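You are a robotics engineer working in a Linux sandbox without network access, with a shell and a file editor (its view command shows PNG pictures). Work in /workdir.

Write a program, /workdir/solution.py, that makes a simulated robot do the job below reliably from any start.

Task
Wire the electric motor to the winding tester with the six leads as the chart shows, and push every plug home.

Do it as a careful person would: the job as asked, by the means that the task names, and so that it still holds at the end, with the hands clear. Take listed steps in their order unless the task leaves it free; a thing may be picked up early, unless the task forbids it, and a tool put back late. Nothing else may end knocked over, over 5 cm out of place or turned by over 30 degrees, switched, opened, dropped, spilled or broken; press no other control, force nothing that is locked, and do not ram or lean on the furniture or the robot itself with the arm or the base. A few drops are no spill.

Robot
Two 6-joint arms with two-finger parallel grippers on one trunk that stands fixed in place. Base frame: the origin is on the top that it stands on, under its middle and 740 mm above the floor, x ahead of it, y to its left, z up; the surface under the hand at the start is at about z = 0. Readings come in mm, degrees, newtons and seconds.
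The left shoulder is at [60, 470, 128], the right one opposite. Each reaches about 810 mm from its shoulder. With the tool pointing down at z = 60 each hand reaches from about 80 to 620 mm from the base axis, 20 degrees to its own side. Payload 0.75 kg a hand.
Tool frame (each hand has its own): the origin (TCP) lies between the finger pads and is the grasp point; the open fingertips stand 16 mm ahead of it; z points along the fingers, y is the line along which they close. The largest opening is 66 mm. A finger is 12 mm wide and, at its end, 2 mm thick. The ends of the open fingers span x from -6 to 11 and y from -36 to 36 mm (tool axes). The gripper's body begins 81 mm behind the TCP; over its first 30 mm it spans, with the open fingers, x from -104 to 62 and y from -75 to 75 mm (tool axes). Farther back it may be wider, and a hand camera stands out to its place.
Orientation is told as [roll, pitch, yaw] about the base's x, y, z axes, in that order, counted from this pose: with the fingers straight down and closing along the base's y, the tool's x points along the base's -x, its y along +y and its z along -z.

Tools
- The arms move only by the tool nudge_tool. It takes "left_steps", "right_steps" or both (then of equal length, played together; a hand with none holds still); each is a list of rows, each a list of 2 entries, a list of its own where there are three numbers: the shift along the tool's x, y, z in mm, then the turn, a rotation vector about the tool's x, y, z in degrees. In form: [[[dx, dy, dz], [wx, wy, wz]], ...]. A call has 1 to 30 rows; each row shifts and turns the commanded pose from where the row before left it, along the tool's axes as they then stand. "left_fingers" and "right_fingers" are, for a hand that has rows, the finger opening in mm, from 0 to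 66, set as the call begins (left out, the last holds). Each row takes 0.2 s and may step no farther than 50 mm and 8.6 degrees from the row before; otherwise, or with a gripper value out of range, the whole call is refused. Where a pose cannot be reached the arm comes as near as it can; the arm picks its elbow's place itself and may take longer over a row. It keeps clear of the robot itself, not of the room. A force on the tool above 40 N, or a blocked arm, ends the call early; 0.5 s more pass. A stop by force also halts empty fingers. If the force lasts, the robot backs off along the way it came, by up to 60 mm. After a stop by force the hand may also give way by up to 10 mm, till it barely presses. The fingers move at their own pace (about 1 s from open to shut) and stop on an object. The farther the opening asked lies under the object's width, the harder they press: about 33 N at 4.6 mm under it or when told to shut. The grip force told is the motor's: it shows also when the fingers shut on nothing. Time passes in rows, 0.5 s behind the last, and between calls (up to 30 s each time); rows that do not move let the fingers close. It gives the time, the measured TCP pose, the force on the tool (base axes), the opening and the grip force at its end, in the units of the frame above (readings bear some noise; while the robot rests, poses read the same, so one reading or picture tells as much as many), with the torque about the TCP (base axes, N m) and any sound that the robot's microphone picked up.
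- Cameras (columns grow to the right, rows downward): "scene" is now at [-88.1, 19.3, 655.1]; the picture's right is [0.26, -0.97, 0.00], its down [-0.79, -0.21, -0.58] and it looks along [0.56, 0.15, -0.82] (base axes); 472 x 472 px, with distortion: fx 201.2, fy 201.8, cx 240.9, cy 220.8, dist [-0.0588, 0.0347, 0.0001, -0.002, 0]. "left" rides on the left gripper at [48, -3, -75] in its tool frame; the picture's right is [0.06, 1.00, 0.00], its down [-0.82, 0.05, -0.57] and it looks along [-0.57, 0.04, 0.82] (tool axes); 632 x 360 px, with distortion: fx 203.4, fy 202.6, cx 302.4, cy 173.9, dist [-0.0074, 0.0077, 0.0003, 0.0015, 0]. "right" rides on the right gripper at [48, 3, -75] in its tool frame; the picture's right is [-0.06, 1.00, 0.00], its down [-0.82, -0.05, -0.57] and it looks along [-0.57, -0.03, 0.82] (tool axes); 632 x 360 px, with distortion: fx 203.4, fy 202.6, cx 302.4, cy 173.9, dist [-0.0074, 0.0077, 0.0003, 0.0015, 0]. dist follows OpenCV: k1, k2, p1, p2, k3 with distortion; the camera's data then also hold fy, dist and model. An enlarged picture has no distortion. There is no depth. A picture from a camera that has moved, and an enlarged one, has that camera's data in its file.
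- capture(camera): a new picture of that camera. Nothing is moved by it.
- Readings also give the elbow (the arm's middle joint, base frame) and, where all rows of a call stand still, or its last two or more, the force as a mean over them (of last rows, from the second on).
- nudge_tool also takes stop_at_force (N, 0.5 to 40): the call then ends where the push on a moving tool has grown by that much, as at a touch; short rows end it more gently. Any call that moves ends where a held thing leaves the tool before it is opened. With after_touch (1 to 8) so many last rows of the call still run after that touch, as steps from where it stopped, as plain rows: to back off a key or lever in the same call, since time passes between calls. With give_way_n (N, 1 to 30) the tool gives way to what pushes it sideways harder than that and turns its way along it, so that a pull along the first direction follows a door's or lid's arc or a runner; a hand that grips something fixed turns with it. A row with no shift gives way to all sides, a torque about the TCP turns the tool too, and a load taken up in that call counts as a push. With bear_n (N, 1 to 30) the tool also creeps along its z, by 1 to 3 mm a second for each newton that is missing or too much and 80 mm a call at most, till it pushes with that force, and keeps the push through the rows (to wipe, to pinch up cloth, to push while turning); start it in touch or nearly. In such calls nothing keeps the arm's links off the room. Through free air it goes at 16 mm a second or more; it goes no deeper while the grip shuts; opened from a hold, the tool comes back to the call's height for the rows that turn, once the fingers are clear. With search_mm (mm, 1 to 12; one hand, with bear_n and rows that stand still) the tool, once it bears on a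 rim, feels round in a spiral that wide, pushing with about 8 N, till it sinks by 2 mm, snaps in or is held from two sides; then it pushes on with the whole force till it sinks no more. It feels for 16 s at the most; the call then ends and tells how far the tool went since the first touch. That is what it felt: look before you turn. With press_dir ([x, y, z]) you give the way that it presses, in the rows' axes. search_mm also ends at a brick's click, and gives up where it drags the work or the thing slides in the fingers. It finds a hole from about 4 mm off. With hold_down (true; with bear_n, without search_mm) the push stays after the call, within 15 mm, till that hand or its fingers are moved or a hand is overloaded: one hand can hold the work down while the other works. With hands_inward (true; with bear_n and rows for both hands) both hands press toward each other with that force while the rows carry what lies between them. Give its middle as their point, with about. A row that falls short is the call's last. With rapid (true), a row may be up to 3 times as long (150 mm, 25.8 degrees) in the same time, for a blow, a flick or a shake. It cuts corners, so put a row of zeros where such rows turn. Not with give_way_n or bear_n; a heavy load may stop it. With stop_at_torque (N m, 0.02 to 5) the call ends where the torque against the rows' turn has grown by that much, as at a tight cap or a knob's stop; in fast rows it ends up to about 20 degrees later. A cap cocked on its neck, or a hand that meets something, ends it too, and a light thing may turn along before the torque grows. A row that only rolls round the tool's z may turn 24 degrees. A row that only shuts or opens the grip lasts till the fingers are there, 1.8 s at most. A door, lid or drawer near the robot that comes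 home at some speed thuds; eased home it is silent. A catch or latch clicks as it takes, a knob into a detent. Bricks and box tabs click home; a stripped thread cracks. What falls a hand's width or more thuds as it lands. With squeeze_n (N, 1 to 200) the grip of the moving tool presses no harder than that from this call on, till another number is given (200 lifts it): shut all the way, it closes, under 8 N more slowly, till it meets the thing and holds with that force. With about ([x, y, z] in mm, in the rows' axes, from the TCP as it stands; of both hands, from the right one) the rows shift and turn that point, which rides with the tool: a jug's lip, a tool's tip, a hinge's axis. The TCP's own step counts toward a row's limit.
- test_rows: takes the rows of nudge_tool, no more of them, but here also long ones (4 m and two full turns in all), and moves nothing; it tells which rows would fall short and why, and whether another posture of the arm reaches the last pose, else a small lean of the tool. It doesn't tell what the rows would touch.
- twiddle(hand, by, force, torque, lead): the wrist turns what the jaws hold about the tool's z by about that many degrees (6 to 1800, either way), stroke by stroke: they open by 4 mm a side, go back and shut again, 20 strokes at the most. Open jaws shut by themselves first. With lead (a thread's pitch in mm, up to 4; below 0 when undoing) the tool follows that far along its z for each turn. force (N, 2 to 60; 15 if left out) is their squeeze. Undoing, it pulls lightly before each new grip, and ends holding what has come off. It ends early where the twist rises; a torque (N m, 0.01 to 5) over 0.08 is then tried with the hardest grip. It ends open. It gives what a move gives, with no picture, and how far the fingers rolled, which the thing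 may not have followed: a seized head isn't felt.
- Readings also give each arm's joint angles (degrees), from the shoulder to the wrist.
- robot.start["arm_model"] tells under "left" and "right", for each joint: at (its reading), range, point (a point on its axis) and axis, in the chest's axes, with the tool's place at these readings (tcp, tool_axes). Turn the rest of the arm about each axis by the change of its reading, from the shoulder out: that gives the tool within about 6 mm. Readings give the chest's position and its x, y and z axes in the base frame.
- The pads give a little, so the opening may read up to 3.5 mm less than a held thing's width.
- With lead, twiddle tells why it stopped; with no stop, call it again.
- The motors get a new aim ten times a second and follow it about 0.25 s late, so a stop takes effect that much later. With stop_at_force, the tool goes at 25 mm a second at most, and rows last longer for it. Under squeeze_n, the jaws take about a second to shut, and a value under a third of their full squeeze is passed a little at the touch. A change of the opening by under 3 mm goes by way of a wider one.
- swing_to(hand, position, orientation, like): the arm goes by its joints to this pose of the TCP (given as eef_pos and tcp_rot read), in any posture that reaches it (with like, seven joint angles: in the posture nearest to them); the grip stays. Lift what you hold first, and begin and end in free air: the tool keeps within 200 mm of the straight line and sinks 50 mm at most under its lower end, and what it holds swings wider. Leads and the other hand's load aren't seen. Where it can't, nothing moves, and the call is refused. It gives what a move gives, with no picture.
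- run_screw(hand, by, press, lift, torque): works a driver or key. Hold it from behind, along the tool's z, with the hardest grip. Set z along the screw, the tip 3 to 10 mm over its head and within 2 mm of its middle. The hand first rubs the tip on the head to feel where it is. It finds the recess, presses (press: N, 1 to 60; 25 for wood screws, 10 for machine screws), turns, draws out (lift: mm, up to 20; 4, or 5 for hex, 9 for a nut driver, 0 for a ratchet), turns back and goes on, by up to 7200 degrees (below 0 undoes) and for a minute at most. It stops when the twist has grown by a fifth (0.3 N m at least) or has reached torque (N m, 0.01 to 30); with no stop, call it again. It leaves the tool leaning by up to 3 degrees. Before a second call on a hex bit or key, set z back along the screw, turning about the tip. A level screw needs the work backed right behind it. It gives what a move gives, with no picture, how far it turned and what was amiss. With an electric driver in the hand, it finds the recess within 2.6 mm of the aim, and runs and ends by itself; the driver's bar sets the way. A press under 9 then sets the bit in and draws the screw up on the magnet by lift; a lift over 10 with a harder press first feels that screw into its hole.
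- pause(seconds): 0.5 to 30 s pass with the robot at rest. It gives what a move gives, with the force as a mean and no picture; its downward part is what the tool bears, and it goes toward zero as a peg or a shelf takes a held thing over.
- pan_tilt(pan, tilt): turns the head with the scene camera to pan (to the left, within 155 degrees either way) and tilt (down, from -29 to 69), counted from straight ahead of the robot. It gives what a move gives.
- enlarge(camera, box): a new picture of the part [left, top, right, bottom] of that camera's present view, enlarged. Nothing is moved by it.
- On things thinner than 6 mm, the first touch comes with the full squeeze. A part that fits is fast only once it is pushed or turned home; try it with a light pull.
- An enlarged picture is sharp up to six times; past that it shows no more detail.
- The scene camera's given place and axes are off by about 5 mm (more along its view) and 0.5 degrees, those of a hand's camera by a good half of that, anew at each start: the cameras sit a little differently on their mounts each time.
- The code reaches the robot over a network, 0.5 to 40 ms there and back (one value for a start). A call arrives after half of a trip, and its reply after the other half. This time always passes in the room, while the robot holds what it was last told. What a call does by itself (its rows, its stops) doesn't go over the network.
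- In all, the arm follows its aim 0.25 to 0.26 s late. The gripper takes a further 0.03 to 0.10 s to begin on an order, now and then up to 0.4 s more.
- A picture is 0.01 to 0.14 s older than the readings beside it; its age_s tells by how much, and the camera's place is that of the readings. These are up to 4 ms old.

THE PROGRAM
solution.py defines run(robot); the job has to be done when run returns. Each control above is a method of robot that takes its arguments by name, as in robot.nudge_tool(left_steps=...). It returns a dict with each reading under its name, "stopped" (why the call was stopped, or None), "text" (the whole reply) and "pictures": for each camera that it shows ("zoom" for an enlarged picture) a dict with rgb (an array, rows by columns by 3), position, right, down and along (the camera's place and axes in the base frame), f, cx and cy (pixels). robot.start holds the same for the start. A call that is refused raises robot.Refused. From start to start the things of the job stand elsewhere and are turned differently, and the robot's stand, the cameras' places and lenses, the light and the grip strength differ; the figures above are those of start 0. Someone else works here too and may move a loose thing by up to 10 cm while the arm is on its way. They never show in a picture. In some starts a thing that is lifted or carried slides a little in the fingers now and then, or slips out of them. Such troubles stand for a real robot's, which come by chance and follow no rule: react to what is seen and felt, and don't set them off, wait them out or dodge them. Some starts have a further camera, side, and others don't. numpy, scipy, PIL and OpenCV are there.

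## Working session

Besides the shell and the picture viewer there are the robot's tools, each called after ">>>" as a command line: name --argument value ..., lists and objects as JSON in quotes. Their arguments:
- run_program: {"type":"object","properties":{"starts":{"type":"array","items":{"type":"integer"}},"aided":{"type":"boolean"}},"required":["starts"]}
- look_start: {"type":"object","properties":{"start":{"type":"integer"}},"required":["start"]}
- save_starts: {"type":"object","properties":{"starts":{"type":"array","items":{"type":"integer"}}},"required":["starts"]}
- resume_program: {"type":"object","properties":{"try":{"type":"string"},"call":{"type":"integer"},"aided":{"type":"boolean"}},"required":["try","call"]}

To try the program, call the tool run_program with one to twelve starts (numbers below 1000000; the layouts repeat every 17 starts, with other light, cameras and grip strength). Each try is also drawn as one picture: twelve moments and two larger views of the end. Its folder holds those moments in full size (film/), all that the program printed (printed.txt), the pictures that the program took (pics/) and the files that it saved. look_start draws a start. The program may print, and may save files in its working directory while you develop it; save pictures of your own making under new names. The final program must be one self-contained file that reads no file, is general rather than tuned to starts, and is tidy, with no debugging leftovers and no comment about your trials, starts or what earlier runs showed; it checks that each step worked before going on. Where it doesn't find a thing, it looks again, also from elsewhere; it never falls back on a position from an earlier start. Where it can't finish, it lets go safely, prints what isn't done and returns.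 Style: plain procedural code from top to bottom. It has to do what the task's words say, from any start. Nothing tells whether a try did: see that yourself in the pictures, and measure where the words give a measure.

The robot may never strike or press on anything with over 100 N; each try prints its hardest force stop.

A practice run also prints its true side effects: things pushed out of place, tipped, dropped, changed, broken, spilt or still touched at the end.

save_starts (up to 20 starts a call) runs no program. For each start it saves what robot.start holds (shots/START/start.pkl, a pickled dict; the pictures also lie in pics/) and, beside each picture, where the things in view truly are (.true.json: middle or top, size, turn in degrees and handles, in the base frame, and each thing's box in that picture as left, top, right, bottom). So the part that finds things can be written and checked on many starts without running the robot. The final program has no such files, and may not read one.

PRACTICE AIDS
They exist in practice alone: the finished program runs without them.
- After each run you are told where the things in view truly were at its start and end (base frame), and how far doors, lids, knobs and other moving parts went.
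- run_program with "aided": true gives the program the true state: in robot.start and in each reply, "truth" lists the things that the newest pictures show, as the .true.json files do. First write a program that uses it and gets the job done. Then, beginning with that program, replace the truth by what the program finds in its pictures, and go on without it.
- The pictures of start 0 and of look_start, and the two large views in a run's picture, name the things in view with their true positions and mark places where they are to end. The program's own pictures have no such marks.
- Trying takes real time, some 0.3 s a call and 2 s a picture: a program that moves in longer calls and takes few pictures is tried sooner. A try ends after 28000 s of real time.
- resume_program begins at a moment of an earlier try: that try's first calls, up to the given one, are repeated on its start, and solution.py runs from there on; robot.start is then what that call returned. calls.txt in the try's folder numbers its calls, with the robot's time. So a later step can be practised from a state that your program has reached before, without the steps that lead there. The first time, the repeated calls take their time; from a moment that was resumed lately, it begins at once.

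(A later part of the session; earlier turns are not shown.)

```bash
cd /workdir && cat src/p3*.py src/p4*.py src/p5*.py
```

```text
# ---------------------------------------------------------------- calibration

def face_marks(face, place, axes):
    left, right, bottom, top = face["border"]
    corners = [(u, v, 0) for u in (left, right) for v in (bottom, top)]
    return place + np.vstack([face["sockets"], corners]) @ axes.T


def sighting(arm, pic, face, place, axes):
    """What a picture of a face tells: the pixels of its marks in one posture."""
    return dict(arm=arm, face=face, read=arm["read"].copy(), f=pic["f"], middle=pic["middle"],
                pixels=project(pic, face_marks(face, place, axes)))


def sighting_miss(seen, wobble=0.):
    arm, face = seen["arm"], seen["face"]
    view = dict(seen, **camera_of(arm, seen["read"] + arm["offset"] + wobble, arm["lens"]))
    return (project(view, face_marks(face, face["place"], face["turned"])) - seen["pixels"]).ravel()


def calibrate(arms, sightings):
    """Fit the joints' offsets, the cameras' mounts and the faces' poses to all sightings.
    Gives how far these disagree, as a multiple of what is to be expected."""
    weights = []
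    for seen in sightings:
        slopes = np.array([sighting_miss(seen, w) - sighting_miss(seen)
                           for w in np.diag([0.05, 0.07, 0.07, 0.15, 0.15, 0.15])])
        weights.append(np.linalg.inv(np.linalg.cholesky(slopes.T @ slopes + 0.2**2 * np.eye(slopes.shape[1]))))

    def misses(x):
        found = []
        for arm, part in zip(arms, x[:24].reshape(2, 12)):
            arm["offset"], arm["mount"] = part[:6].copy(), part[6:].copy()
            found.append(part / [2, 0.7, 0.7, 4, 3, 3, 3.5, 3.5, 3.5, 0.3, 0.3, 0.3])
        for face, part in zip((MOTOR, TESTER), x[24:].reshape(2, 6)):
            face["place"], face["turned"] = part[:3].copy(), about_z(part[5]) @ turn([*part[3:5], 0]) @ face["axes"]
            found.append(np.r_[part[2] - face["height"] - 0.8 * np.hypot(*part[3:5]), part[3:5]] / face["unrest"])
        return np.concatenate(found + [w @ sighting_miss(seen) for w, seen in zip(weights, sightings)])

    start = np.concatenate([np.r_[arm["offset"], arm["mount"]] for arm in arms]
                           + [np.r_[face["place"], 0.1, 0.1, face_yaw(face)] for face in (MOTOR, TESTER)])
    left_over = misses(least_squares(misses, start, max_nfev=20).x)
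    print("   calibration", len(sightings), left_over.std())
    return left_over.std()


def face_yaw(face):
    return heading(face["turned"][:, 0]) + 90


def view_posture(arm, target, distance, tilt, yaw):
    """A posture that shows the target in the part of the picture that the fingers leave free."""
    axes = tool_axes(yaw, tilt)
    return inverse(arm, target - distance * axes @ about_y(-9)[:, 2] - axes @ CAMERA, axes)


def sight_face(arm, face, target, distance, tilt, yaw, half_width, spread=30):
    if not travel(arm, view_posture(arm, target, distance, tilt, yaw)):
        return []
    pic = picture(arm, target, half_width)
    found = find_face(pic, face, target, 0.6 if face["plugged"] else 0.7, spread)
    if found is None:
        return []
    face["place"], face["turned"] = found
    return [sighting(arm, pic, face, *found)]


def seek_face(arm, face, middle):
    """Look for a face from afar, round a place on the table."""
    for shift in ((0, 0), (-90, 0), (0, 110), (0, -110), (70, 0), (-90, 110), (-90, -110)):
        found = sight_face(arm, face, np.r_[np.add(middle, shift), face["height"]], *face["far"], 300, 72)
        if found:
            return found
    return []


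def park(arm):
    return travel(arm, inverse(arm, np.array([270., 420 * arm["side"], 320]), tool_axes(-20 * arm["side"], 0)))


# For each arm: where its face is first sought, then views of that face and of the other one.
SURVEY = dict(left=((470, 180), [(230, 45, 5), (240, 25, -85), (240, 20, -25), (220, 30, 30), (220, 10, -60)],
                    [(380, 35, -35), (330, 40, -25), (400, 30, -15)]),
              right=((410, -50), [(280, 50, 35), (300, 45, -10), (330, 30, 15), (300, 40, 55)],
                     [(330, 45, 55), (380, 50, 60), (420, 45, 50)]))


def sight_devices(arm, own, other):
    """Sightings of the face that an arm will work on, and one of the other face."""
    middle, own_views, other_views = SURVEY[arm["name"]]
    found = seek_face(arm, own, middle)
    for face, views, wanted in ((own, own_views, 4), (other, other_views, 5)):
        for view in views:
            if 0 < len(found) < wanted:
                target = np.r_[face.get("place", own["place"] + [-65, -245, 0])[:2], face["height"]]
                found += sight_face(arm, face, target, *view, 150 if face is MOTOR else 200)
    park(arm)
    return found


def survey(left, right):
    """Find the motor and the tester, and calibrate both arms on them. Sightings that disagree are taken anew."""
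    park(right)
    for fewest, tolerance in ((4, 1.), (3, 1.5), (2, 3.)):
        for arm in (left, right):
            arm["offset"], arm["mount"] = np.zeros(6), np.zeros(6)
        sightings = sight_devices(left, MOTOR, TESTER), sight_devices(right, TESTER, MOTOR)
        if min(map(len, sightings)) >= fewest and calibrate([left, right], sum(sightings, [])) < tolerance:
            note_surroundings()
            return True
    return False


def make_arms(robot):
    arms = make_arm(robot, "left"), make_arm(robot, "right")
    for arm in arms:
        shot = robot.start["pictures"][arm["name"]]
        arm["lens"], arm["frame"] = camera_on_tool(arm, shot), np.array(shot["rgb"].shape[1::-1], float)
    return arms


# ---------------------------------------------------------------- keeping clear

def box_points(xs, ys, zs, step=16):
    grids = [np.linspace(a, b, int(np.ceil(abs(b - a) / step)) + 1) for a, b in (xs, ys, zs)]
    return np.array(np.meshgrid(*grids)).reshape(3, -1).T


HAND = np.vstack([box_points((-25, 18), (-75, 75), (-98, -72)), box_points((-65, 12), (-28, 28), (-140, -108)),
                  box_points((-112, -65), (-21, 21), (-138, -97)), box_points((38, 62), (-8, 8), (-90, -70)),
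                  box_points((-30, 30), (-35, 35), (-220, -140), 30)])
FINGER = np.array([(x, y, z) for z, xs, thick in ((16, (0, 9.6), 2), (2, (-6, 14), 7), (-18, (-14, 20), 13),
                                                  (-40, (-24, 27), 20), (-60, (-22, 22), 20))
                   for x in xs for y in (0, thick)])
# Boxes round the devices, in their faces' axes: left, right, bottom, top, back, front.
BULK = [(TESTER, (-120, 120, -43, 67, -110, 0)),
        (MOTOR, (-62, 62, -60, 44, -40, 0)),                                                    # terminal box
        (MOTOR, (-52, 47, -72, 52, -146, -134)),                                                # feet
        (MOTOR, (-66, 105, -70, 50, -107, -59)), (MOTOR, (-66, 105, -65, 45, -126, -40)),       # barrel
        (MOTOR, (-76, 105, -52, 32, -140, -26)),
        (MOTOR, (-86, -76, -32, 12, -105, -61)), (MOTOR, (-112, -86, -17, -3, -90, -76))]       # hub and shaft
ROOM = dict(place=np.zeros(3), turned=np.eye(3))
POLE = (ROOM, (-110, 12, -32, 32, 0, 700))
SURROUNDINGS = [POLE, (ROOM, (-500, 1000, 578, 1000, 0, 1000))]      # with the side wall as near as it can be
LEAD = 470.                            # how far apart a lead's plugs may be taken
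AMPLE = np.array([25., 80, 0, 0])      # the room that a hand should have on its way


def note_surroundings():
    """Put boxes round the side wall, the chart and the poster, which belong to the motor's workplace."""
    x, y, _ = MOTOR["place"]
    SURROUNDINGS[1:] = [(ROOM, box) for box in ((-500, 1000, max(578, y + 390), 1000, 0, 1000),
                                                (x + 80, 1000, y - 500, y + 70, 0, 450),
                                                (x - 40, 1000, -1000, y - 660, 0, 450))]


def hand_points(opening):
    finger = FINGER + [0, opening / 2, 0]
    return np.vstack([HAND, finger, finger * [1, -1, 1]])


def plugged_bulk(length):
    return [(face, (u - 7, u + 7, v - 7, v + 7, 0, length))
            for face in (TESTER, MOTOR) for u, v, _ in face["sockets"][list(face["plugged"])]]


def room_at(points, bulk):
    """The least distance from these points to the boxes."""
    least = np.inf
    for face, box in bulk:
        if "place" not in face:
            continue
        local = (points - face["place"]) @ face["turned"]
        beyond = np.maximum(np.array(box[::2]) - local, local - box[1::2])
        least = min(least, (np.linalg.norm(np.maximum(beyond, 0), axis=1) + np.minimum(beyond.max(1), 0)).min())
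    return least


def base_room(points):
    """The least distance from these points to the drums that the arms stand on."""
    return np.maximum(np.hypot(points[:, 0] - 60, np.abs(points[:, 1]) - 470) - 112, points[:, 2] - 82).min()


def free_room(points):
    """How far these points stay from the devices, the plugs in them, the robot and the surroundings."""
    return min(room_at(points, BULK + SURROUNDINGS + plugged_bulk(50)), base_room(points))


def arm_room(arm, q):
    """How far the arm's links stay from the devices and the surroundings."""
    elbow, wrist = links(arm, q)[2][2:4]
    bend = arm["shoulder"] + 300 * (about_z(q[0]) @ about_y(q[1]))[:, 2]
    return min(room_at(bend[None], SURROUNDINGS) - 58, room_at(np.linspace(elbow, wrist, 6), BULK + SURROUNDINGS) - 42)


def reachable(arm, place, axes, opening, margin):
    """Whether the arm can take a pose and leave a margin round the hand, also by the robot's own reckoning."""
    q, points = inverse(arm, place, axes, 4), hand_points(opening)
    if q is None or arm_room(arm, q) < 0 or free_room(place + points @ axes.T) < margin:
        return False
    place, axes = forward(arm, q - arm["offset"])
    return base_room(place + points @ axes.T) > 3


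def room(arm, q, opening):
    """The room round the hand and a plug in it, their height, the room round the arm and the slack of a fixed lead."""
    place, axes = forward(arm, q)
    points, slack = hand_points(opening), LEAD
    if "plug" in arm:
        tip, way = arm["plug"]
        points = np.vstack([points, tip, tip - 62 * way])
        if arm["anchor"] is not None:
            slack = LEAD - np.linalg.norm(place + axes @ points[-1] - arm["anchor"])
    points = place + points @ axes.T
    return np.array([free_room(points), points[:, 2].min(), arm_room(arm, q), slack])


def straight(arm, start, goal, step=25):
    """Postures along the straight line between two postures."""
    (a, a_axes), (b, b_axes) = forward(arm, start), forward(arm, goal)
    whole = turn_of(b_axes @ a_axes.T)
    count, path = int(max(np.linalg.norm(b - a) / step, np.linalg.norm(whole) / 8)) + 1, [start]
    for part in np.arange(1, count + 1) / count:
        path.append(nearest_posture(arm, a + part * (b - a), turn(part * whole) @ a_axes, path[-1]))
    return path[1:]


def narrowness(arm, path, opening, wanted, least):
    """What it costs that a path has less room than wanted. Less than the least isn't allowed."""
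    rooms = np.min([room(arm, q, opening) for q in path], 0)
    return np.maximum(wanted - rooms, 0) @ [30, 8, 30, 30] if (rooms >= least).all() else np.inf


def ways_out(arm, q, opening, least):
    """Straight paths up and away from a posture, each with its cost."""
    place, axes = forward(arm, q)
    wanted, asides = np.minimum(AMPLE, room(arm, q, opening) - 2), [(0, 0, 0), (-70, 0, 0)]
    if "plug" in arm and arm["anchor"] is not None:
        asides += [(0, far * np.sign(arm["anchor"][1] - place[1]), 0) for far in (60, 130)]
    found = [(0, [q])]
    for up, aside in product((25, 50, 90, 150, 230), asides):
        end = nearest_posture(arm, place + up * UP + aside, axes, q)
        if end is not None and joint_room(arm, end) >= min(0, joint_room(arm, q)):
            path = straight(arm, q, end, 35)
            found.append((up + np.linalg.norm(aside) + narrowness(arm, path, opening, wanted, least), [q] + path))
    return found


def route(arm, goal, opening):
    """The way up, across and down that best keeps clear of things, passes over the leads and stretches none."""
    ends = [room(arm, q, opening) for q in (posture(arm), goal)]
    if (ends[1] < (0, 0, 0, -25)).any():
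        return None
    least, best = np.minimum((4, 5, 0, -10), np.min(ends, 0) - 2), (np.inf, None)
    pairs = product(*(ways_out(arm, q, opening, least) for q in (posture(arm), goal)))
    for cost, up, down in sorted(((a + b, up, down) for (a, up), (b, down) in pairs), key=score_of)[:150]:
        if cost >= best[0]:
            break
        across = np.linspace(up[-1], down[-1], int(np.abs(up[-1] - down[-1]).max() / 3.5) + 2)
        best = min(best, (cost + narrowness(arm, across, opening, AMPLE, least), up[1:] + down[::-1]), key=score_of)
    return best[1]


def travel(arm, goal, fingers=None):
    path = None if goal is None else route(arm, goal, fingers or arm["width"])
    return path is not None and follow(arm, path, fingers, rest=1)


def slide(arm, place, axes, step=20, **options):
    """Move the tool along a straight line."""
    goal = nearest_posture(arm, place, axes, posture(arm))
    return goal is not None and follow(arm, straight(arm, posture(arm), goal, step), **options)


def settle(arm, place, axes, point, way, tolerance):
    """Slide to a pose until a point of the tool is on its line along way, correcting what friction leaves."""
    for _ in range(4):
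        if not slide(arm, place, axes):
            return False
        now, now_axes = pose(arm)
        if np.linalg.norm(np.cross(now + now_axes @ point - place - axes @ point, way)) < tolerance:
            break
    return True


# ---------------------------------------------------------------- seeing plugs

# The logarithm of each lead's colour over the table's.
COLOURS = dict(brown=(-0.72, -1.15, -1.5), red=(-0.24, -1.5, -1.6), black=(-1.65, -1.65, -1.6),
               yellow=(0., -0.2, -1.68), grey=(-0.55, -0.55, -0.52), blue=(-1.5, -0.96, -0.38))
# A plug's radius by the distance from the tip of its pin. A plug is given as its tip and the way it points.
PROFILE = np.array([(0, 1.1), (3, 2), (17.99, 2), (18, 4.9), (19, 6),
                    *[(22 + 2 * i, 4 if i % 2 else 6) for i in range(12)], (48, 6), (51, 4), (62, 3)])
PIN = 18.


def hull_mask(pic, bodies):
    """The pixels covered by convex bodies, each given by points."""
    mask = np.zeros(pic["image"].shape[:2], np.uint8)
    for points in bodies:
        hull = cv2.convexHull(np.clip(project(pic, points) * 8, -1e6, 1e6).astype(np.int32))
        cv2.fillConvexPoly(mask, hull, 255, cv2.LINE_8, 3)
    return mask


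def hidden_by(arm, pic, bulk):
    """The pixels that the fingers, what they hold and these boxes cover."""
    place, axes = pose(arm)
    finger = (FINGER[:-4] + [0, arm["width"] / 2, 0]) * [1.1, 1, 1] + [0, 0, 2]
    bodies = [finger, finger * [1, -1, 1]]
    if "plug" in arm:
        tip, way = arm["plug"]
        bodies.append(np.vstack([tip - length * way + [0, y, 0] for length in (0, 80) for y in (-7, 7)]))
    boxes = [face["place"] + box_points(box[:2], box[2:4], box[4:], 500) @ face["turned"].T for face, box in bulk]
    return hull_mask(pic, [place + body @ axes.T for body in bodies] + boxes)


def table_map(arm, pic, middle, size, scale):
    """The table from above in colours relative to its own, the part of it in sight, and the first pixel's place."""
    frame = (np.r_[middle[:2], 6], np.array([1., 0, 0]), np.array([0., 1, 0]), size, scale)
    free = plane_view(pic, *frame, 255 - hidden_by(arm, pic, BULK + plugged_bulk(44)))[0] == 255
    view, corner = plane_view(pic, *frame, cv2.GaussianBlur(pic["image"], (0, 0), 0.35 * scale_at(pic, middle) / scale))
    small = cv2.resize(view * free[..., None], None, fx=0.4 / scale, fy=0.4 / scale, interpolation=cv2.INTER_AREA)
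    small = cv2.morphologyEx(cv2.medianBlur(small, 5), cv2.MORPH_CLOSE, np.ones((15, 15), np.uint8))
    ground = cv2.resize(cv2.blur(small, (5, 5)), view.shape[1::-1])
    return np.log((view + 4) / (ground + 4)), free, corner


def likeness(shades, colour):
    wanted = np.array(COLOURS[colour], np.float32)
    hue, light = wanted - wanted.mean(), shades.mean(2)
    off_hue = np.linalg.norm(shades - light[..., None] - hue, axis=2) / (0.09 + 0.27 * np.linalg.norm(hue))
    off_light = (light - wanted.mean()) / (0.22 if colour == "grey" else 0.45)
    return np.exp(-0.5 * (off_hue**2 + off_light**2))


def plugs_on_table(plan, colour, scale):
    """Likely plugs of a colour in a table map, best first: score, middle and heading."""
    shades, free, corner = plan
    alike = cv2.GaussianBlur(likeness(shades, colour), (0, 0), 0.8 * scale) * free
    margin, step = int(50 * scale), round(1.4 * scale)
    filled, blocked = np.pad(alike, margin), np.pad(alike + 0.6 * ~free, margin, constant_values=0.6)
    rows, columns = np.array(np.nonzero(cv2.GaussianBlur(filled, (0, 0), 3.5 * scale)[::step, ::step] > 0.42)) * step
    if not len(rows):
        return []

    def mean(image, yaw, along, across):
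        patch = box_points(np.subtract(31, along), across, (0, 0), 3.5) * scale
        x, y, _ = np.rint(about_z(yaw) @ patch.T).astype(int)
        return image[rows[:, None] + y, columns[:, None] + x].mean(1)

    yaws, scores = np.arange(0, 360, 6), []
    for yaw in yaws:
        body = [mean(filled, yaw, along, across) for along in ((19, 29), (33, 47)) for across in ((-4, -1), (1, 4))]
        front = 0.7 * mean(blocked, yaw, (3, 12), (-5, 5)) + 0.5 * mean(blocked, yaw, (-13, -3), (-3, 3))
        flanks = sum(mean(blocked, yaw, (18, 68), (9 * side, 12 * side)) for side in (-1, 1)) / 2
        scores.append((np.min(body, 0) + np.mean(body, 0)) / 2 * np.sqrt(mean(filled, yaw, (50, 67), (-1, 1)))
                      * np.maximum(1 - front, 0) * (1 - 0.8 * flanks))
    best, found = np.max(scores, 0), []
    while best.max() > 0.2 and len(found) < 4:
        i = best.argmax()
        middle = corner + np.array([columns[i] - margin, rows[i] - margin, 0]) / scale
        if base_room(middle[None]) > -12 and room_at(middle[None], [POLE]) > 30:
            found.append((best[i], middle, float(yaws[np.argmax(scores, 0)[i]])))
        best[np.hypot(rows - rows[i], columns - columns[i]) < 28 * scale] = 0
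    return found


def plug_outline(pic, tip, way, count=160):
    """Points on the outline of a plug, their distances from its tip and their normals in the picture."""
    side, a = unit(np.cross(way, pic["at"] - tip)), np.radians(np.arange(0, 360, 15))[:, None]
    ring = np.cos(a) * side + np.sin(a) * np.cross(way, side)
    lengths = np.union1d(PROFILE[:, 0], [7, 10, 13, 54, 58])
    rings = tip - lengths[:, None, None] * way + np.interp(lengths, *PROFILE.T)[:, None, None] * ring
    pixels, zoom = project(pic, rings), 10 / scale_at(pic, tip)
    first = pixels.min((0, 1)) - 2 / zoom
    drawn = (pixels - first) * zoom
    mask = np.zeros(np.minimum(drawn.max((0, 1))[::-1] + 3, 2000).astype(int), np.uint8)
    for pair in zip(drawn, drawn[1:]):
        cv2.fillConvexPoly(mask, cv2.convexHull(np.rint(np.vstack(pair) * 8).astype(np.int32)), 1, cv2.LINE_8, 3)
    border = max(cv2.findContours(mask, cv2.RETR_EXTERNAL, cv2.CHAIN_APPROX_NONE)[0], key=len)[:, 0].astype(float)
    picks = np.linspace(0, len(border), count, endpoint=False).astype(int)
    along = (np.roll(border, -4, 0) - np.roll(border, 4, 0))[picks]
    border = sum(np.roll(border, i, 0) for i in range(-2, 3))[picks] / 5
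    nearest = np.linalg.norm(drawn.reshape(-1, 1, 2) - border, axis=2).argmin(0)
    depths = (rings.reshape(-1, 3)[nearest] - pic["at"]) @ pic["axes"][:, 2:]
    rays = np.c_[(border / zoom + first - pic["middle"]) / pic["f"], np.ones(count)]
    return pic["at"] + depths * rays @ pic["axes"].T, lengths[nearest // len(ring)], normals_to(along)


def edge_field(pic, blur):
    """The edges of a picture, light or dark, as their strength along twice their direction."""
    image = cv2.GaussianBlur(np.log(pic["image"] + 12), (0, 0), blur)
    x, y = (cv2.Sobel(image, -1, *order) * blur / 8 for order in ((1, 0), (0, 1)))
    field = np.dstack([(x * x - y * y).mean(2), (2 * x * y).mean(2)])
    return field / (np.linalg.norm(field, axis=2, keepdims=True) + 0.012**2)**0.85


def edge_strength(field, pixels, normals):
    x, y = normals.T
    return (sample(field, pixels, 0) * np.c_[x * x - y * y, 2 * x * y]).sum(2)


def search_plug(pic, guesses, shifts, hidden):
    """Shift each guessed plug to where its outline lies best along the picture's edges, leaving out the hidden
    stretch of its length. Gives scores and plugs, best first."""
    field, found = edge_field(pic, max(1, 0.4 * scale_at(pic, guesses[0][0]))), []
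    for tip, way in guesses:
        points, lengths, normals = plug_outline(pic, tip, way, 100)
        shown = (lengths < 62) & ((lengths <= hidden[0]) | (lengths > hidden[1]))
        scores = edge_strength(field, project(pic, points[shown] + shifts[:, None]), normals[shown]).mean(1)
        found.append((scores.max(), (tip + shifts[scores.argmax()], way)))
    return sorted(found, key=score_of, reverse=True)


def sharp_edges(pic, pixels, normals, reach):
    """Offsets along the normals of an outline to the sharpest edges near it, and where there is one.
    A change of hue counts for more than one of brightness, which may be mere shading."""
    t = np.arange(-round(2 * reach) - 5, round(2 * reach) + 6) / 2
    lines = sample(pic["image"], pixels[:, None] + normals[:, None] * t[:, None], 0)
    lines = cv2.GaussianBlur(lines, (9, 5), 1.6, sigmaY=1.2)
    change = (lines[:, 6:-4] - lines[:, 4:-6]) / (lines.mean(1, keepdims=True) + 12)
    slope = np.linalg.norm(change + 2.5 * (change - change.mean(2, keepdims=True)), axis=2)
    best = (slope * np.exp(-0.6 * (t[5:-5] / reach)**2)).argmax(1).clip(1, slope.shape[1] - 2)
    a, b, c = (slope[np.arange(len(best)), best + i] for i in (-1, 0, 1))
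    return (t[5 + best] + 0.25 * np.clip((a - c) / np.minimum(a - 2 * b + c, -1e-6), -2, 2),
            (b > 0.03) & (b > 0.95 * np.maximum(a, c)))


def in_picture(pic, pixels, margin):
    return ((pixels > margin) & (pixels < np.subtract(pic["image"].shape[1::-1], margin + 1))).all(1)


def fit_plug(pic, tip, way, stiffness, hidden):
    """Fit a plug's outline to a picture. Gives the share of its outline that agrees, and the plug."""
    pull = np.zeros(6)
    for reach in np.maximum(np.array([1.6, 1.2, 0.9, 0.6, 0.6]) * scale_at(pic, tip), 2):
        points, lengths, normals = plug_outline(pic, tip, way, 320)
        pixels = project(pic, points)
        shown = (lengths < 3) | (lengths >= PIN) & (lengths < 62) & ((lengths <= hidden[0]) | (lengths > hidden[1]))
        shown &= in_picture(pic, pixels, reach + 3)
        offsets, found = sharp_edges(pic, pixels, normals, reach)
        middle, tolerance = tip - 31 * way, max(0.7, reach / 3)
        step, agree = pose_step(pic, points, normals, offsets, found & shown, middle, tolerance, stiffness, pull)
        way = turn(step[3:]) @ way
        tip, pull = middle + step[:3] + 31 * way, pull - step
    return agree.sum() / max(shown.sum(), 60), (tip, way)
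```

```bash
cd /workdir && cat src/p6*.py src/p7*.py
```

```text
# ---------------------------------------------------------------- finding and picking up plugs

SEARCH = dict(left=[(310, 270), (350, 420), (290, 110), (200, 300), (410, 270), (250, -30)],
              right=[(320, -150), (300, -300), (260, -50), (200, -240), (350, -390), (230, 70)])
ON_TABLE = np.diag([0.01, 0.01, 1, 0.1, 0.1, 0.01])
# To be plugged in, a plug is gripped at its body with the fingers tilted toward the pin.
# To be pulled or laid elsewhere, it is gripped at its neck or behind it with the fingers tilted toward the lead.
BODY, NECK, CORD = 33., 57., (80., 100.)
TILT = 28
SURE = 0.6              # the share of a plug's outline that must agree for the search to end
GRIPPED = (19, 44)      # the stretch of a held plug that the fingers hide


def plug_colour(arm, pic, plug):
    shades, _, corner = table_map(arm, pic, plug[0] - 31 * plug[1], (160, 160), 2.)
    points = plug[0] - corner - box_points((20, 48), (-3, 3), (0, 0), 1.5) @ about_z(heading(plug[1])).T
    body = np.median(sample(shades, points[None, :, :2] * 2, 0), axis=1, keepdims=True)
    return max(COLOURS, key=lambda colour: likeness(body, colour)[0, 0])


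def plug_on_table(pic, middle, yaws, pitches, along, across):
    """Search round a place on the table for a plug and fit it. Gives how well it fits, and the plug."""
    ways = [about_z(yaw) @ about_y(pitch)[:, 0] for yaw in yaws for pitch in pitches]
    shifts = box_points((-along, along), (-across, across), (0, 0), 1) @ about_z(yaws[0]).T
    sight = (pic["at"] - middle) / (pic["at"] - middle)[2]
    trials = search_plug(pic, [(middle + 31 * way + sight * 20 * abs(way[2]), way) for way in ways], shifts, (0, 0))
    share, plug = max((fit_plug(pic, *plug, ON_TABLE, (0, 0)) for _, plug in trials[:4]), key=score_of)
    print("   on table %.2f %.2f" % (trials[0][0], share), plug[0] - 31 * plug[1], round(heading(plug[1])), round(57 * plug[1][2]))
    return share, plug


def overlook(arm, x, y):
    """Go to where the hand's camera has a good view of a part of the table, and map it."""
    target = np.array([x, y, 6.])
    for distance, yaw in product((440, 380, 320), arm["side"] * np.array([80, 50, 0, -80])):
        if travel(arm, view_posture(arm, target, distance, -8, yaw), 66):
            arm["plan"] = table_map(arm, picture(arm, target, 290), target, (640, 480), 1.)
            return True
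    return False


def confirm_plug(arm, colour, middle, yaw):
    """Take a closer picture of what may be a plug of a colour. Gives how well it fits one, and the plug."""
    pic = picture(arm, middle, 90)
    share, plug = max((plug_on_table(pic, middle, yaw + flip + np.array([0, -8, -4, 4, 8]), (0, 12, -12), 24, 5)
                       for flip in (0, 180)), key=score_of)
    return share * (plug_colour(arm, pic, plug) == colour), plug


def plug_in_view(arm, colour):
    """The likeliest plug of a colour in the part of the table that the arm overlooks, and how well it fits."""
    best = (0.5, None)
    for _, middle, yaw in plugs_on_table(arm["plan"], colour, 1.)[:3]:
        print("   candidate %.2f" % _, middle, yaw)
        best = max(best, confirm_plug(arm, colour, middle, yaw), key=score_of)
        if best[0] > SURE:
            break
    return best


def find_plugs(arm, colours):
    """Look over the table for a loose plug of each colour, on the arm's own side first. Gives those found."""
    best = dict.fromkeys(colours, (0.5, None))
    for x, y in SEARCH[arm["name"]]:
        missing = [colour for colour in colours if best[colour][0] <= SURE]
        if missing and overlook(arm, x, y):
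            for colour in missing:
                best[colour] = max(best[colour], plug_in_view(arm, colour), key=score_of)
    return {colour: plug for colour, (_, plug) in best.items() if plug}


def find_plug(arm, colour):
    return find_plugs(arm, [colour]).get(colour)


def grasp_pose(plug, grip, tilt, lean, twist):
    """The pose that has the plug between the fingers and their lowest corner on what it lies on, and the way in."""
    way, half, press = (plug[1], 7.5, 0) if grip == BODY else (-plug[1], 3.5, 1.5)
    tilt -= np.clip(-np.degrees(way[2]), -12, 15)
    axes = tool_axes(heading(way) + twist, tilt, lean)
    spot, inward = plug[0] - grip * plug[1], axes @ about_y(tilt)[:, 2]
    floor = np.clip(spot[2] - 7.8, -1.5, max(0, spot[2] - 10.5)) - press
    lowest = (hand_points(2 * half) @ axes.T)[:, 2].min()
    return spot - inward * (spot[2] + lowest - floor) / inward[2], axes, inward


def plan_grasp(arm, plug, grip):
    """The most upright grasp that the arm can reach and the hand has room for: tilt, lean and twist."""
    if grip == BODY:
        grasps = product((TILT, 24, 34, 20), (0, 8, -8, 15, -15), (0, -10, 10))
    else:
        grasps = product((TILT, 18, 8, -8, -20) if grip == NECK else (-8, -20),
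                         (0, *np.outer((10, 17, 24, 31, 38, 45), (1, -1)).ravel()), (0, -12, 12, -24, 24))
    weights = (2 if grip == BODY else 0.3, 1, 1.3)
    for grasp in sorted(grasps, key=lambda grasp: np.abs(np.subtract(grasp, (TILT, 0, 0))) @ weights):
        place, axes, inward = grasp_pose(plug, grip, *grasp)
        if all(reachable(arm, place - back * inward, axes, 18, 6) for back in (0, 45)):
            return grasp
    return None


def free_spots(arm, plug):
    """Places near a plug, toward the middle of the table, where it would lie clear of other things, best first."""
    shades, free, corner = arm["plan"]
    bare = free & (np.abs(cv2.GaussianBlur(shades, (0, 0), 1)).max(2) < 0.25)
    clear, way = cv2.distanceTransform(bare.astype(np.uint8), cv2.DIST_L2, 3), np.array([0., arm["side"], 0])
    spots = []
    for shift in box_points((-200, 200), (-130, -10), (0, 0), 8) * [1, arm["side"], 0]:
        line = (plug[0] + shift) * [1, 1, 0] + 6 * UP - np.arange(0, 76, 5)[:, None] * way
        gap = sample(clear, (line - corner)[None, :, :2], 0).min()
        if free_room(line) > 70 and line[0, 0] > 140:
            spots.append((min(gap, 20) - 0.04 * np.linalg.norm(shift), (line[0], way)))
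    spots = [spot for _, spot in sorted(spots, key=score_of, reverse=True)[:30]]
    return sorted(spots, key=lambda spot: plan_grasp(arm, spot, BODY) is None) + [plug]


def see_held(arm, doubt=False):
    """Measure how the plug lies in the fingers. Gives the picture, or None if the plug isn't seen there."""
    place, axes = pose(arm)
    tip, way = place + axes @ arm["plug"][0], axes @ arm["plug"][1]
    pic = picture(arm, tip - 25 * way, 56)
    frame = np.c_[way, axes[:, 1], np.cross(way, axes[:, 1])]
    stiffness = np.kron(np.eye(2), frame) @ np.diag([1, 0.3, 3, 1, 0.5, 0.5]) @ np.kron(np.eye(2), frame).T
    ways = {pitch: turn(pitch * axes[:, 1]) @ way for pitch in range(-24, 25, 3)}
    guesses = {pitch: (tip + BODY * (other - way), other) for pitch, other in ways.items()}
    share, plug = max((fit_plug(pic, *guesses[pitch], stiffness, GRIPPED) for pitch in (0, -6, 6)), key=score_of)
    print("   held %.2f" % share, axes.T @ (plug[0] - place), axes.T @ plug[1] * 57.3, arm["plug"][0])
    if share < (0.85 if doubt else 0.68):
        trials = search_plug(pic, list(guesses.values()), box_points((-12, 12), (-2, 2), (-3, 3), 1) @ frame.T, GRIPPED)
        fits = [fit_plug(pic, *guess, stiffness, GRIPPED) for _, guess in trials[:4]]
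        share, plug = max([(share + 0.06, plug)] + fits, key=score_of)
        print("   held again %.2f" % share, axes.T @ (plug[0] - place), axes.T @ plug[1] * 57.3)
    if share < 0.55:
        return None
    arm["plug"] = axes.T @ (plug[0] - place), axes.T @ plug[1]
    return pic


def holds(arm, grip=BODY):
    return (9 if grip == BODY else 1.5) < arm["width"] < 12.5


def shut(arm):
    """Shut the fingers, and again if a stop halted them."""
    if not send(arm, [], 0, rest=5):
        send(arm, [], 0, rest=5)


def across_plug(way):
    """The direction, in the tool's axes, in which the fingers come onto a plug that points this way."""
    return unit(UP - way[2] * way)


def let_go(arm):
    """Open the fingers and draw them off the plug."""
    way = arm.pop("plug")[1]
    send(arm, [], 20, rest=3)
    place, axes = pose(arm)
    return slide(arm, place - 45 * axes @ across_plug(way), axes)


def take(arm, plug, grip, anchor):
    """Shut the fingers on a plug that lies on the table and lift it. Its lead may be fixed at anchor."""
    grasp = plan_grasp(arm, plug, grip)
    print("   grasp", grip, grasp)
    if grasp is None:
        return False
    place, axes, inward = grasp_pose(plug, grip, *grasp)
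    if not travel(arm, inverse(arm, place - 45 * inward, axes), 16 if grip == BODY else 14):
        return False
    middle = (plug[0] - 31 * plug[1]) * [1, 1, 0] + 6 * UP
    pic = picture(arm, middle, 55)
    yaws = heading(plug[1]) + np.array([0, -4, 4, -8, 8])
    share, plug = plug_on_table(pic, middle, yaws, (0, -6, 6, -12, 12, -18, 18), 10, 8)
    place, axes, inward = grasp_pose(plug, grip, *grasp)
    if share < 0.5 or not settle(arm, place - 14 * inward, axes, TIP, inward, 0.8):
        return False
    slide(arm, place, axes, 5, free=False, stop_at_force=25)
    if grip != BODY:
        slide(arm, place + max(pose(arm)[0][2] - place[2] - 2.5, 0) * UP, axes, fingers=10, free=False)
    shut(arm)
    now, now_axes = pose(arm)
    way = about_y(grasp[0]) @ [-1 if grip == BODY else 1, 0, 0]
    arm["plug"], arm["anchor"] = (now_axes.T @ (plug[0] - grip * plug[1] - now) * [1, 0, 1] + grip * way, way), anchor
    print("   closed", arm["width"], now - place, arm["force"], plug_colour(arm, pic, plug))
    if holds(arm, grip) and slide(arm, place - 45 * inward - 10 * plug[1], axes, 15, rest=1) and holds(arm, grip):
        return True
    let_go(arm)
    return False


def put_down(arm, spots):
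    """Lay the held plug on the table, at the first spot (a plug's tip and way) with room for the hand, and let go."""
    held_tip, held_way = arm["plug"]
    facing = -np.sign(held_way[0])
    tilt = facing * np.degrees(np.arcsin(held_way[2]))
    for (tip, way), lean, twist in product(spots, (0, 15, -15), (0, -25, 25)):
        axes = tool_axes(heading(facing * way) + twist, tilt, lean)
        place = tip - 31 * way - axes @ (held_tip - 31 * held_way)
        place[2] = 1.5 + max(6 - (axes @ held_tip)[2], -(hand_points(12) @ axes.T)[:, 2].min())
        if not holds(arm, NECK):
            break
        if reachable(arm, place, axes, 20, 4) and travel(arm, inverse(arm, place + 25 * UP, axes)):
            slide(arm, place, axes, 8, free=False, stop_at_force=15)
            break
    return let_go(arm)


# ---------------------------------------------------------------- plugging in

STIFFNESS = np.array([2.5, 4., 5., 1.8, 3.5, 0.25])     # of the joints, N m per degree
SHIFT_ONLY = np.diag([1, 1, 1, 1e4, 1e4, 1e4])          # keeps a fitted outline from turning
HOVER = 20                                              # a pin's distance from its socket while both are measured


def socket_of(face, index):
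    """A socket's mouth and the way into it."""
    return face["place"] + face["turned"] @ face["sockets"][index], -face["turned"][:, 2]


def track_face(arm, face, pic):
    """Follow a face that may have been shifted on the table. Tells whether the picture shows it."""
    outline = face_outline(face)
    hidden = hidden_by(arm, pic, plugged_bulk(50))
    for searched in (False, True):
        guess = find_face(pic, face, face["place"], 0.5) if searched else (face["place"], face["turned"])
        if guess is None:
            break
        place, axes, agree = fit_outline(pic, outline, *guess, (5, 4, 3, 2, 1.2, 1.2), (0.05, 0.5))
        shown = sample(hidden, project(pic, place + outline[0] @ axes.T)[None], 255)[0] == 0
        print("   face %.2f of %.2f" % (agree[shown].mean(), shown.mean()), place - face["place"], turn_of(axes @ face["turned"].T))
        if shown.mean() > 0.25 and agree[shown].mean() > 0.7:
            face["place"], face["turned"] = place, axes
            return True
    return False


def look_at_face(arm, face, first=0):
    """Look at a face and note where it stands. Gives the picture, or None."""
    for i, (distance, tilt, yaw) in enumerate(np.roll(face["views"], -first, 0)):
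        view = view_posture(arm, face["place"], distance, tilt, face_yaw(face) + yaw)
        if travel(arm, view, None if "plug" in arm else 66):
            pic = picture(arm, face["place"], face["border"][1] + 50)
            if track_face(arm, face, pic):
                return pic
        if i == 0:
            seek_face(arm, face, face["place"][:2])
    return None


def plug_gap(face, index, pic):
    """How far the plug in a socket stands out from home, or None if none is seen there."""
    (mouth, into), axes = socket_of(face, index), face["turned"]
    home, shifts = mouth + PIN * into, box_points((-1, 1), (-1, 1), (-2, 18), 0.5) @ axes.T
    score, (tip, _) = search_plug(pic, [(home, into)], shifts, (-1, PIN - 1))[0]
    print("   gap %.2f" % score, (tip - home) @ axes)
    return (home - tip) @ into if score > 0.16 else None


def find_socket(pic, face, index):
    """A socket's mouth as a close picture shows it, or None."""
    mouth, _ = socket_of(face, index)
    axes, scale = face["turned"], scale_at(pic, mouth)
    a = np.arange(90) * np.pi / 45
    ring = np.c_[np.cos(a), np.sin(a), 0 * a] @ axes.T
    points = np.vstack([mouth + radius * ring for radius in (face["radius"], 3.2, 2.5)])
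    along = np.cross(np.tile(ring, (3, 1)), axes[:, 2])
    normals = normals_to(project(pic, points + 0.1 * along) - project(pic, points))
    field, shifts = edge_field(pic, max(1, 0.2 * scale)), box_points((-5, 5), (-5, 5), (0, 0), 0.2) @ axes.T
    scores = edge_strength(field, project(pic, points + shifts[:, None]), normals).mean(1)
    print("   socket %.2f" % scores.max(), shifts[scores.argmax()] @ axes)
    if scores.max() < 0.12:
        return None
    mouth = mouth + shifts[scores.argmax()]
    for _ in range(2):
        points = mouth + face["radius"] * ring
        edges = sharp_edges(pic, project(pic, points), normals[:len(ring)], 0.5 * scale)
        step, _ = pose_step(pic, points, normals[:len(ring)], *edges, mouth, 0.5, SHIFT_ONLY, np.zeros(6))
        mouth = mouth + step[:3]
    return mouth


def plan_push(arm, face, index, held):
    """The tool's axes in which a plug that is held like this can be pushed into a socket."""
    (tip, way), (mouth, into) = held, socket_of(face, index)
    inward = unit(np.cross([0, 1, 0], way))
    for margin, roll in product((2.5, 0), face["rolls"]):
        across = face["turned"] @ about_z(roll) @ [0, -1, 0]
        axes = np.c_[into, across, np.cross(into, across)] @ np.array([way, inward, np.cross(way, inward)])
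        if all(reachable(arm, mouth + depth * into - axes @ tip, axes, opening, margin)
               for depth, opening in ((-HOVER, 10), (PIN, 10), (PIN, 20))):
            print("   roll", roll)
            return axes
    return None


def strain(arm, q, point, force):
    """The lead of the joints' aims that makes a point of the tool push with a force."""
    place, axes, points, directions = links(arm, q)
    return np.cross(directions, place + axes @ point - points) @ force / 1000 / STIFFNESS


def stroke(arm, mouth, way, axes, goal, most, step=2.):
    """Drive the held plug's tip along a line through mouth, holding it on the line as the force grows.
    Ends at a snap, at the depth goal or where the force most(depth) brings it no farther; gives the depth."""
    tip, aside, force, stalled = arm["plug"][0], np.zeros(3), 0., 0
    arm["heard"] = ""
    place, now_axes = pose(arm)
    depth = (place + now_axes @ tip - mouth) @ way
    for _ in range(40):
        if depth >= goal or stalled == 2 or "snap" in arm["heard"] or not holds(arm):
            break
        target = mouth + (depth + step) * way - axes @ tip
        q, led = (nearest_posture(arm, target + shift, axes, posture(arm)) for shift in (0, aside))
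        if not send(arm, [aim_for(arm, led, q - posture(arm)) + strain(arm, q, tip, force * way)]):
            break
        place, now_axes = pose(arm)
        off = place + now_axes @ tip - mouth
        gain, depth = off @ way - depth, off @ way
        aside = np.clip(aside - 0.5 * (off - depth * way), -5, 5)
        stalled = stalled + 1 if force >= most(depth) and gain < 0.3 else 0
        print("   push %.1f" % force, off @ np.c_[axes[:, 1], np.cross(way, axes[:, 1]), way], aside, arm["force"] @ way, arm["heard"])
        force = np.clip(force + 1.5 * (step - gain), 0, most(depth))
    return depth


def align(arm, face, index, doubt, aside):
    """Bring the held plug's tip just before a socket, aimed aside of it against the hand's droop.
    Gives the point aimed at and the tool's axes, or None."""
    mouth, into = socket_of(face, index)
    axes = plan_push(arm, face, index, arm["plug"])
    for _ in range(3):
        before = arm["plug"][0]
        if axes is None or not settle(arm, mouth - HOVER * into - axes @ before, axes, before, into, 2.):
            return None
        pic = see_held(arm, doubt) if holds(arm) else None
        mouth = None if pic is None else find_socket(pic, face, index)
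        if mouth is None:
            return None
        axes, doubt = turn_onto(axes @ arm["plug"][1], into) @ axes, False
        if np.linalg.norm(arm["plug"][0] - before) < 2:
            break
    tip, mouth = arm["plug"][0], mouth + aside * np.cross(into, axes[:, 1])
    return (mouth, axes) if settle(arm, mouth - 5 * into - axes @ tip, axes, tip, into, 0.6) else None


def carry_to(arm, face, index):
    """Carry the held plug to a socket, looking on the way whether the tester still stands where it stood."""
    if face is TESTER and look_at_face(arm, face) is None or not holds(arm):
        return False
    axes, (mouth, into) = plan_push(arm, face, index, arm["plug"]), socket_of(face, index)
    if axes is None:
        return False
    return travel(arm, inverse(arm, mouth - HOVER * into - axes @ arm["plug"][0], axes)) and holds(arm)


def plug_in(arm, face, index):
    """Push the held plug into a socket. Tells whether it went in; if not, it is still held, clear of the socket."""
    into = -face["turned"][:, 2]
    for aside in (0, 0.6, -0.6):
        aligned = align(arm, face, index, aside != 0, face["droop"] + aside)
        if aligned is None:
            return False
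        mouth, axes = aligned
        depth = stroke(arm, mouth, into, axes, PIN + 4, lambda depth: 7 if depth < 4 else face["push"])
        if "snap" in arm["heard"] or depth > PIN - 2 or depth > 8 and not holds(arm):
            send(arm, [aim_for(arm, posture(arm), 0)])
            return True
        stroke(arm, mouth, -into, axes, 6, lambda _: 14, 3.)
    return False


def push_home(arm, face, index, gap):
    """Grip a plug that stands out of its socket and push it in."""
    way = about_y(TILT) @ [-1, 0, 0]
    held, (mouth, into) = (np.array([5., 0, 10.5]) + BODY * way, way), socket_of(face, index)
    colour = face["plugged"].pop(index)
    axes = plan_push(arm, face, index, held)
    face["plugged"][index] = colour
    if axes is None:
        return
    place, inward = mouth + (PIN - gap) * into - axes @ held[0], axes @ across_plug(way)
    if (travel(arm, inverse(arm, place - 45 * inward, axes), 20)
            and settle(arm, place - 18 * inward, axes, TIP, inward, 1.)):
        slide(arm, place, axes, 6, stop_at_force=15)
        shut(arm)
        arm["plug"], arm["anchor"] = held, None
        stroke(arm, mouth, into, axes, PIN + 4, lambda _: face["push"])
        send(arm, [aim_for(arm, posture(arm), 0)])
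        let_go(arm)


def check_plugs(arm, face, indices):
    """Note which of these plugs are home, push in what stands out and forget what is gone."""
    face["home"] -= set(indices)
    for attempt in range(4):
        pic = look_at_face(arm, face, attempt % 2)
        gaps = {index: plug_gap(face, index, pic) if pic else None for index in indices}
        face["home"] |= {index for index in indices if gaps[index] is not None and gaps[index] <= 3.5}
        indices = [index for index in indices if index not in face["home"]]
        if not indices:
            break
        for index in indices if attempt in (1, 2) else []:
            if gaps[index] is not None:
                push_home(arm, face, index, gaps[index])
    for index in indices if pic else []:
        if gaps[index] is None:
            del face["plugged"][index]
```

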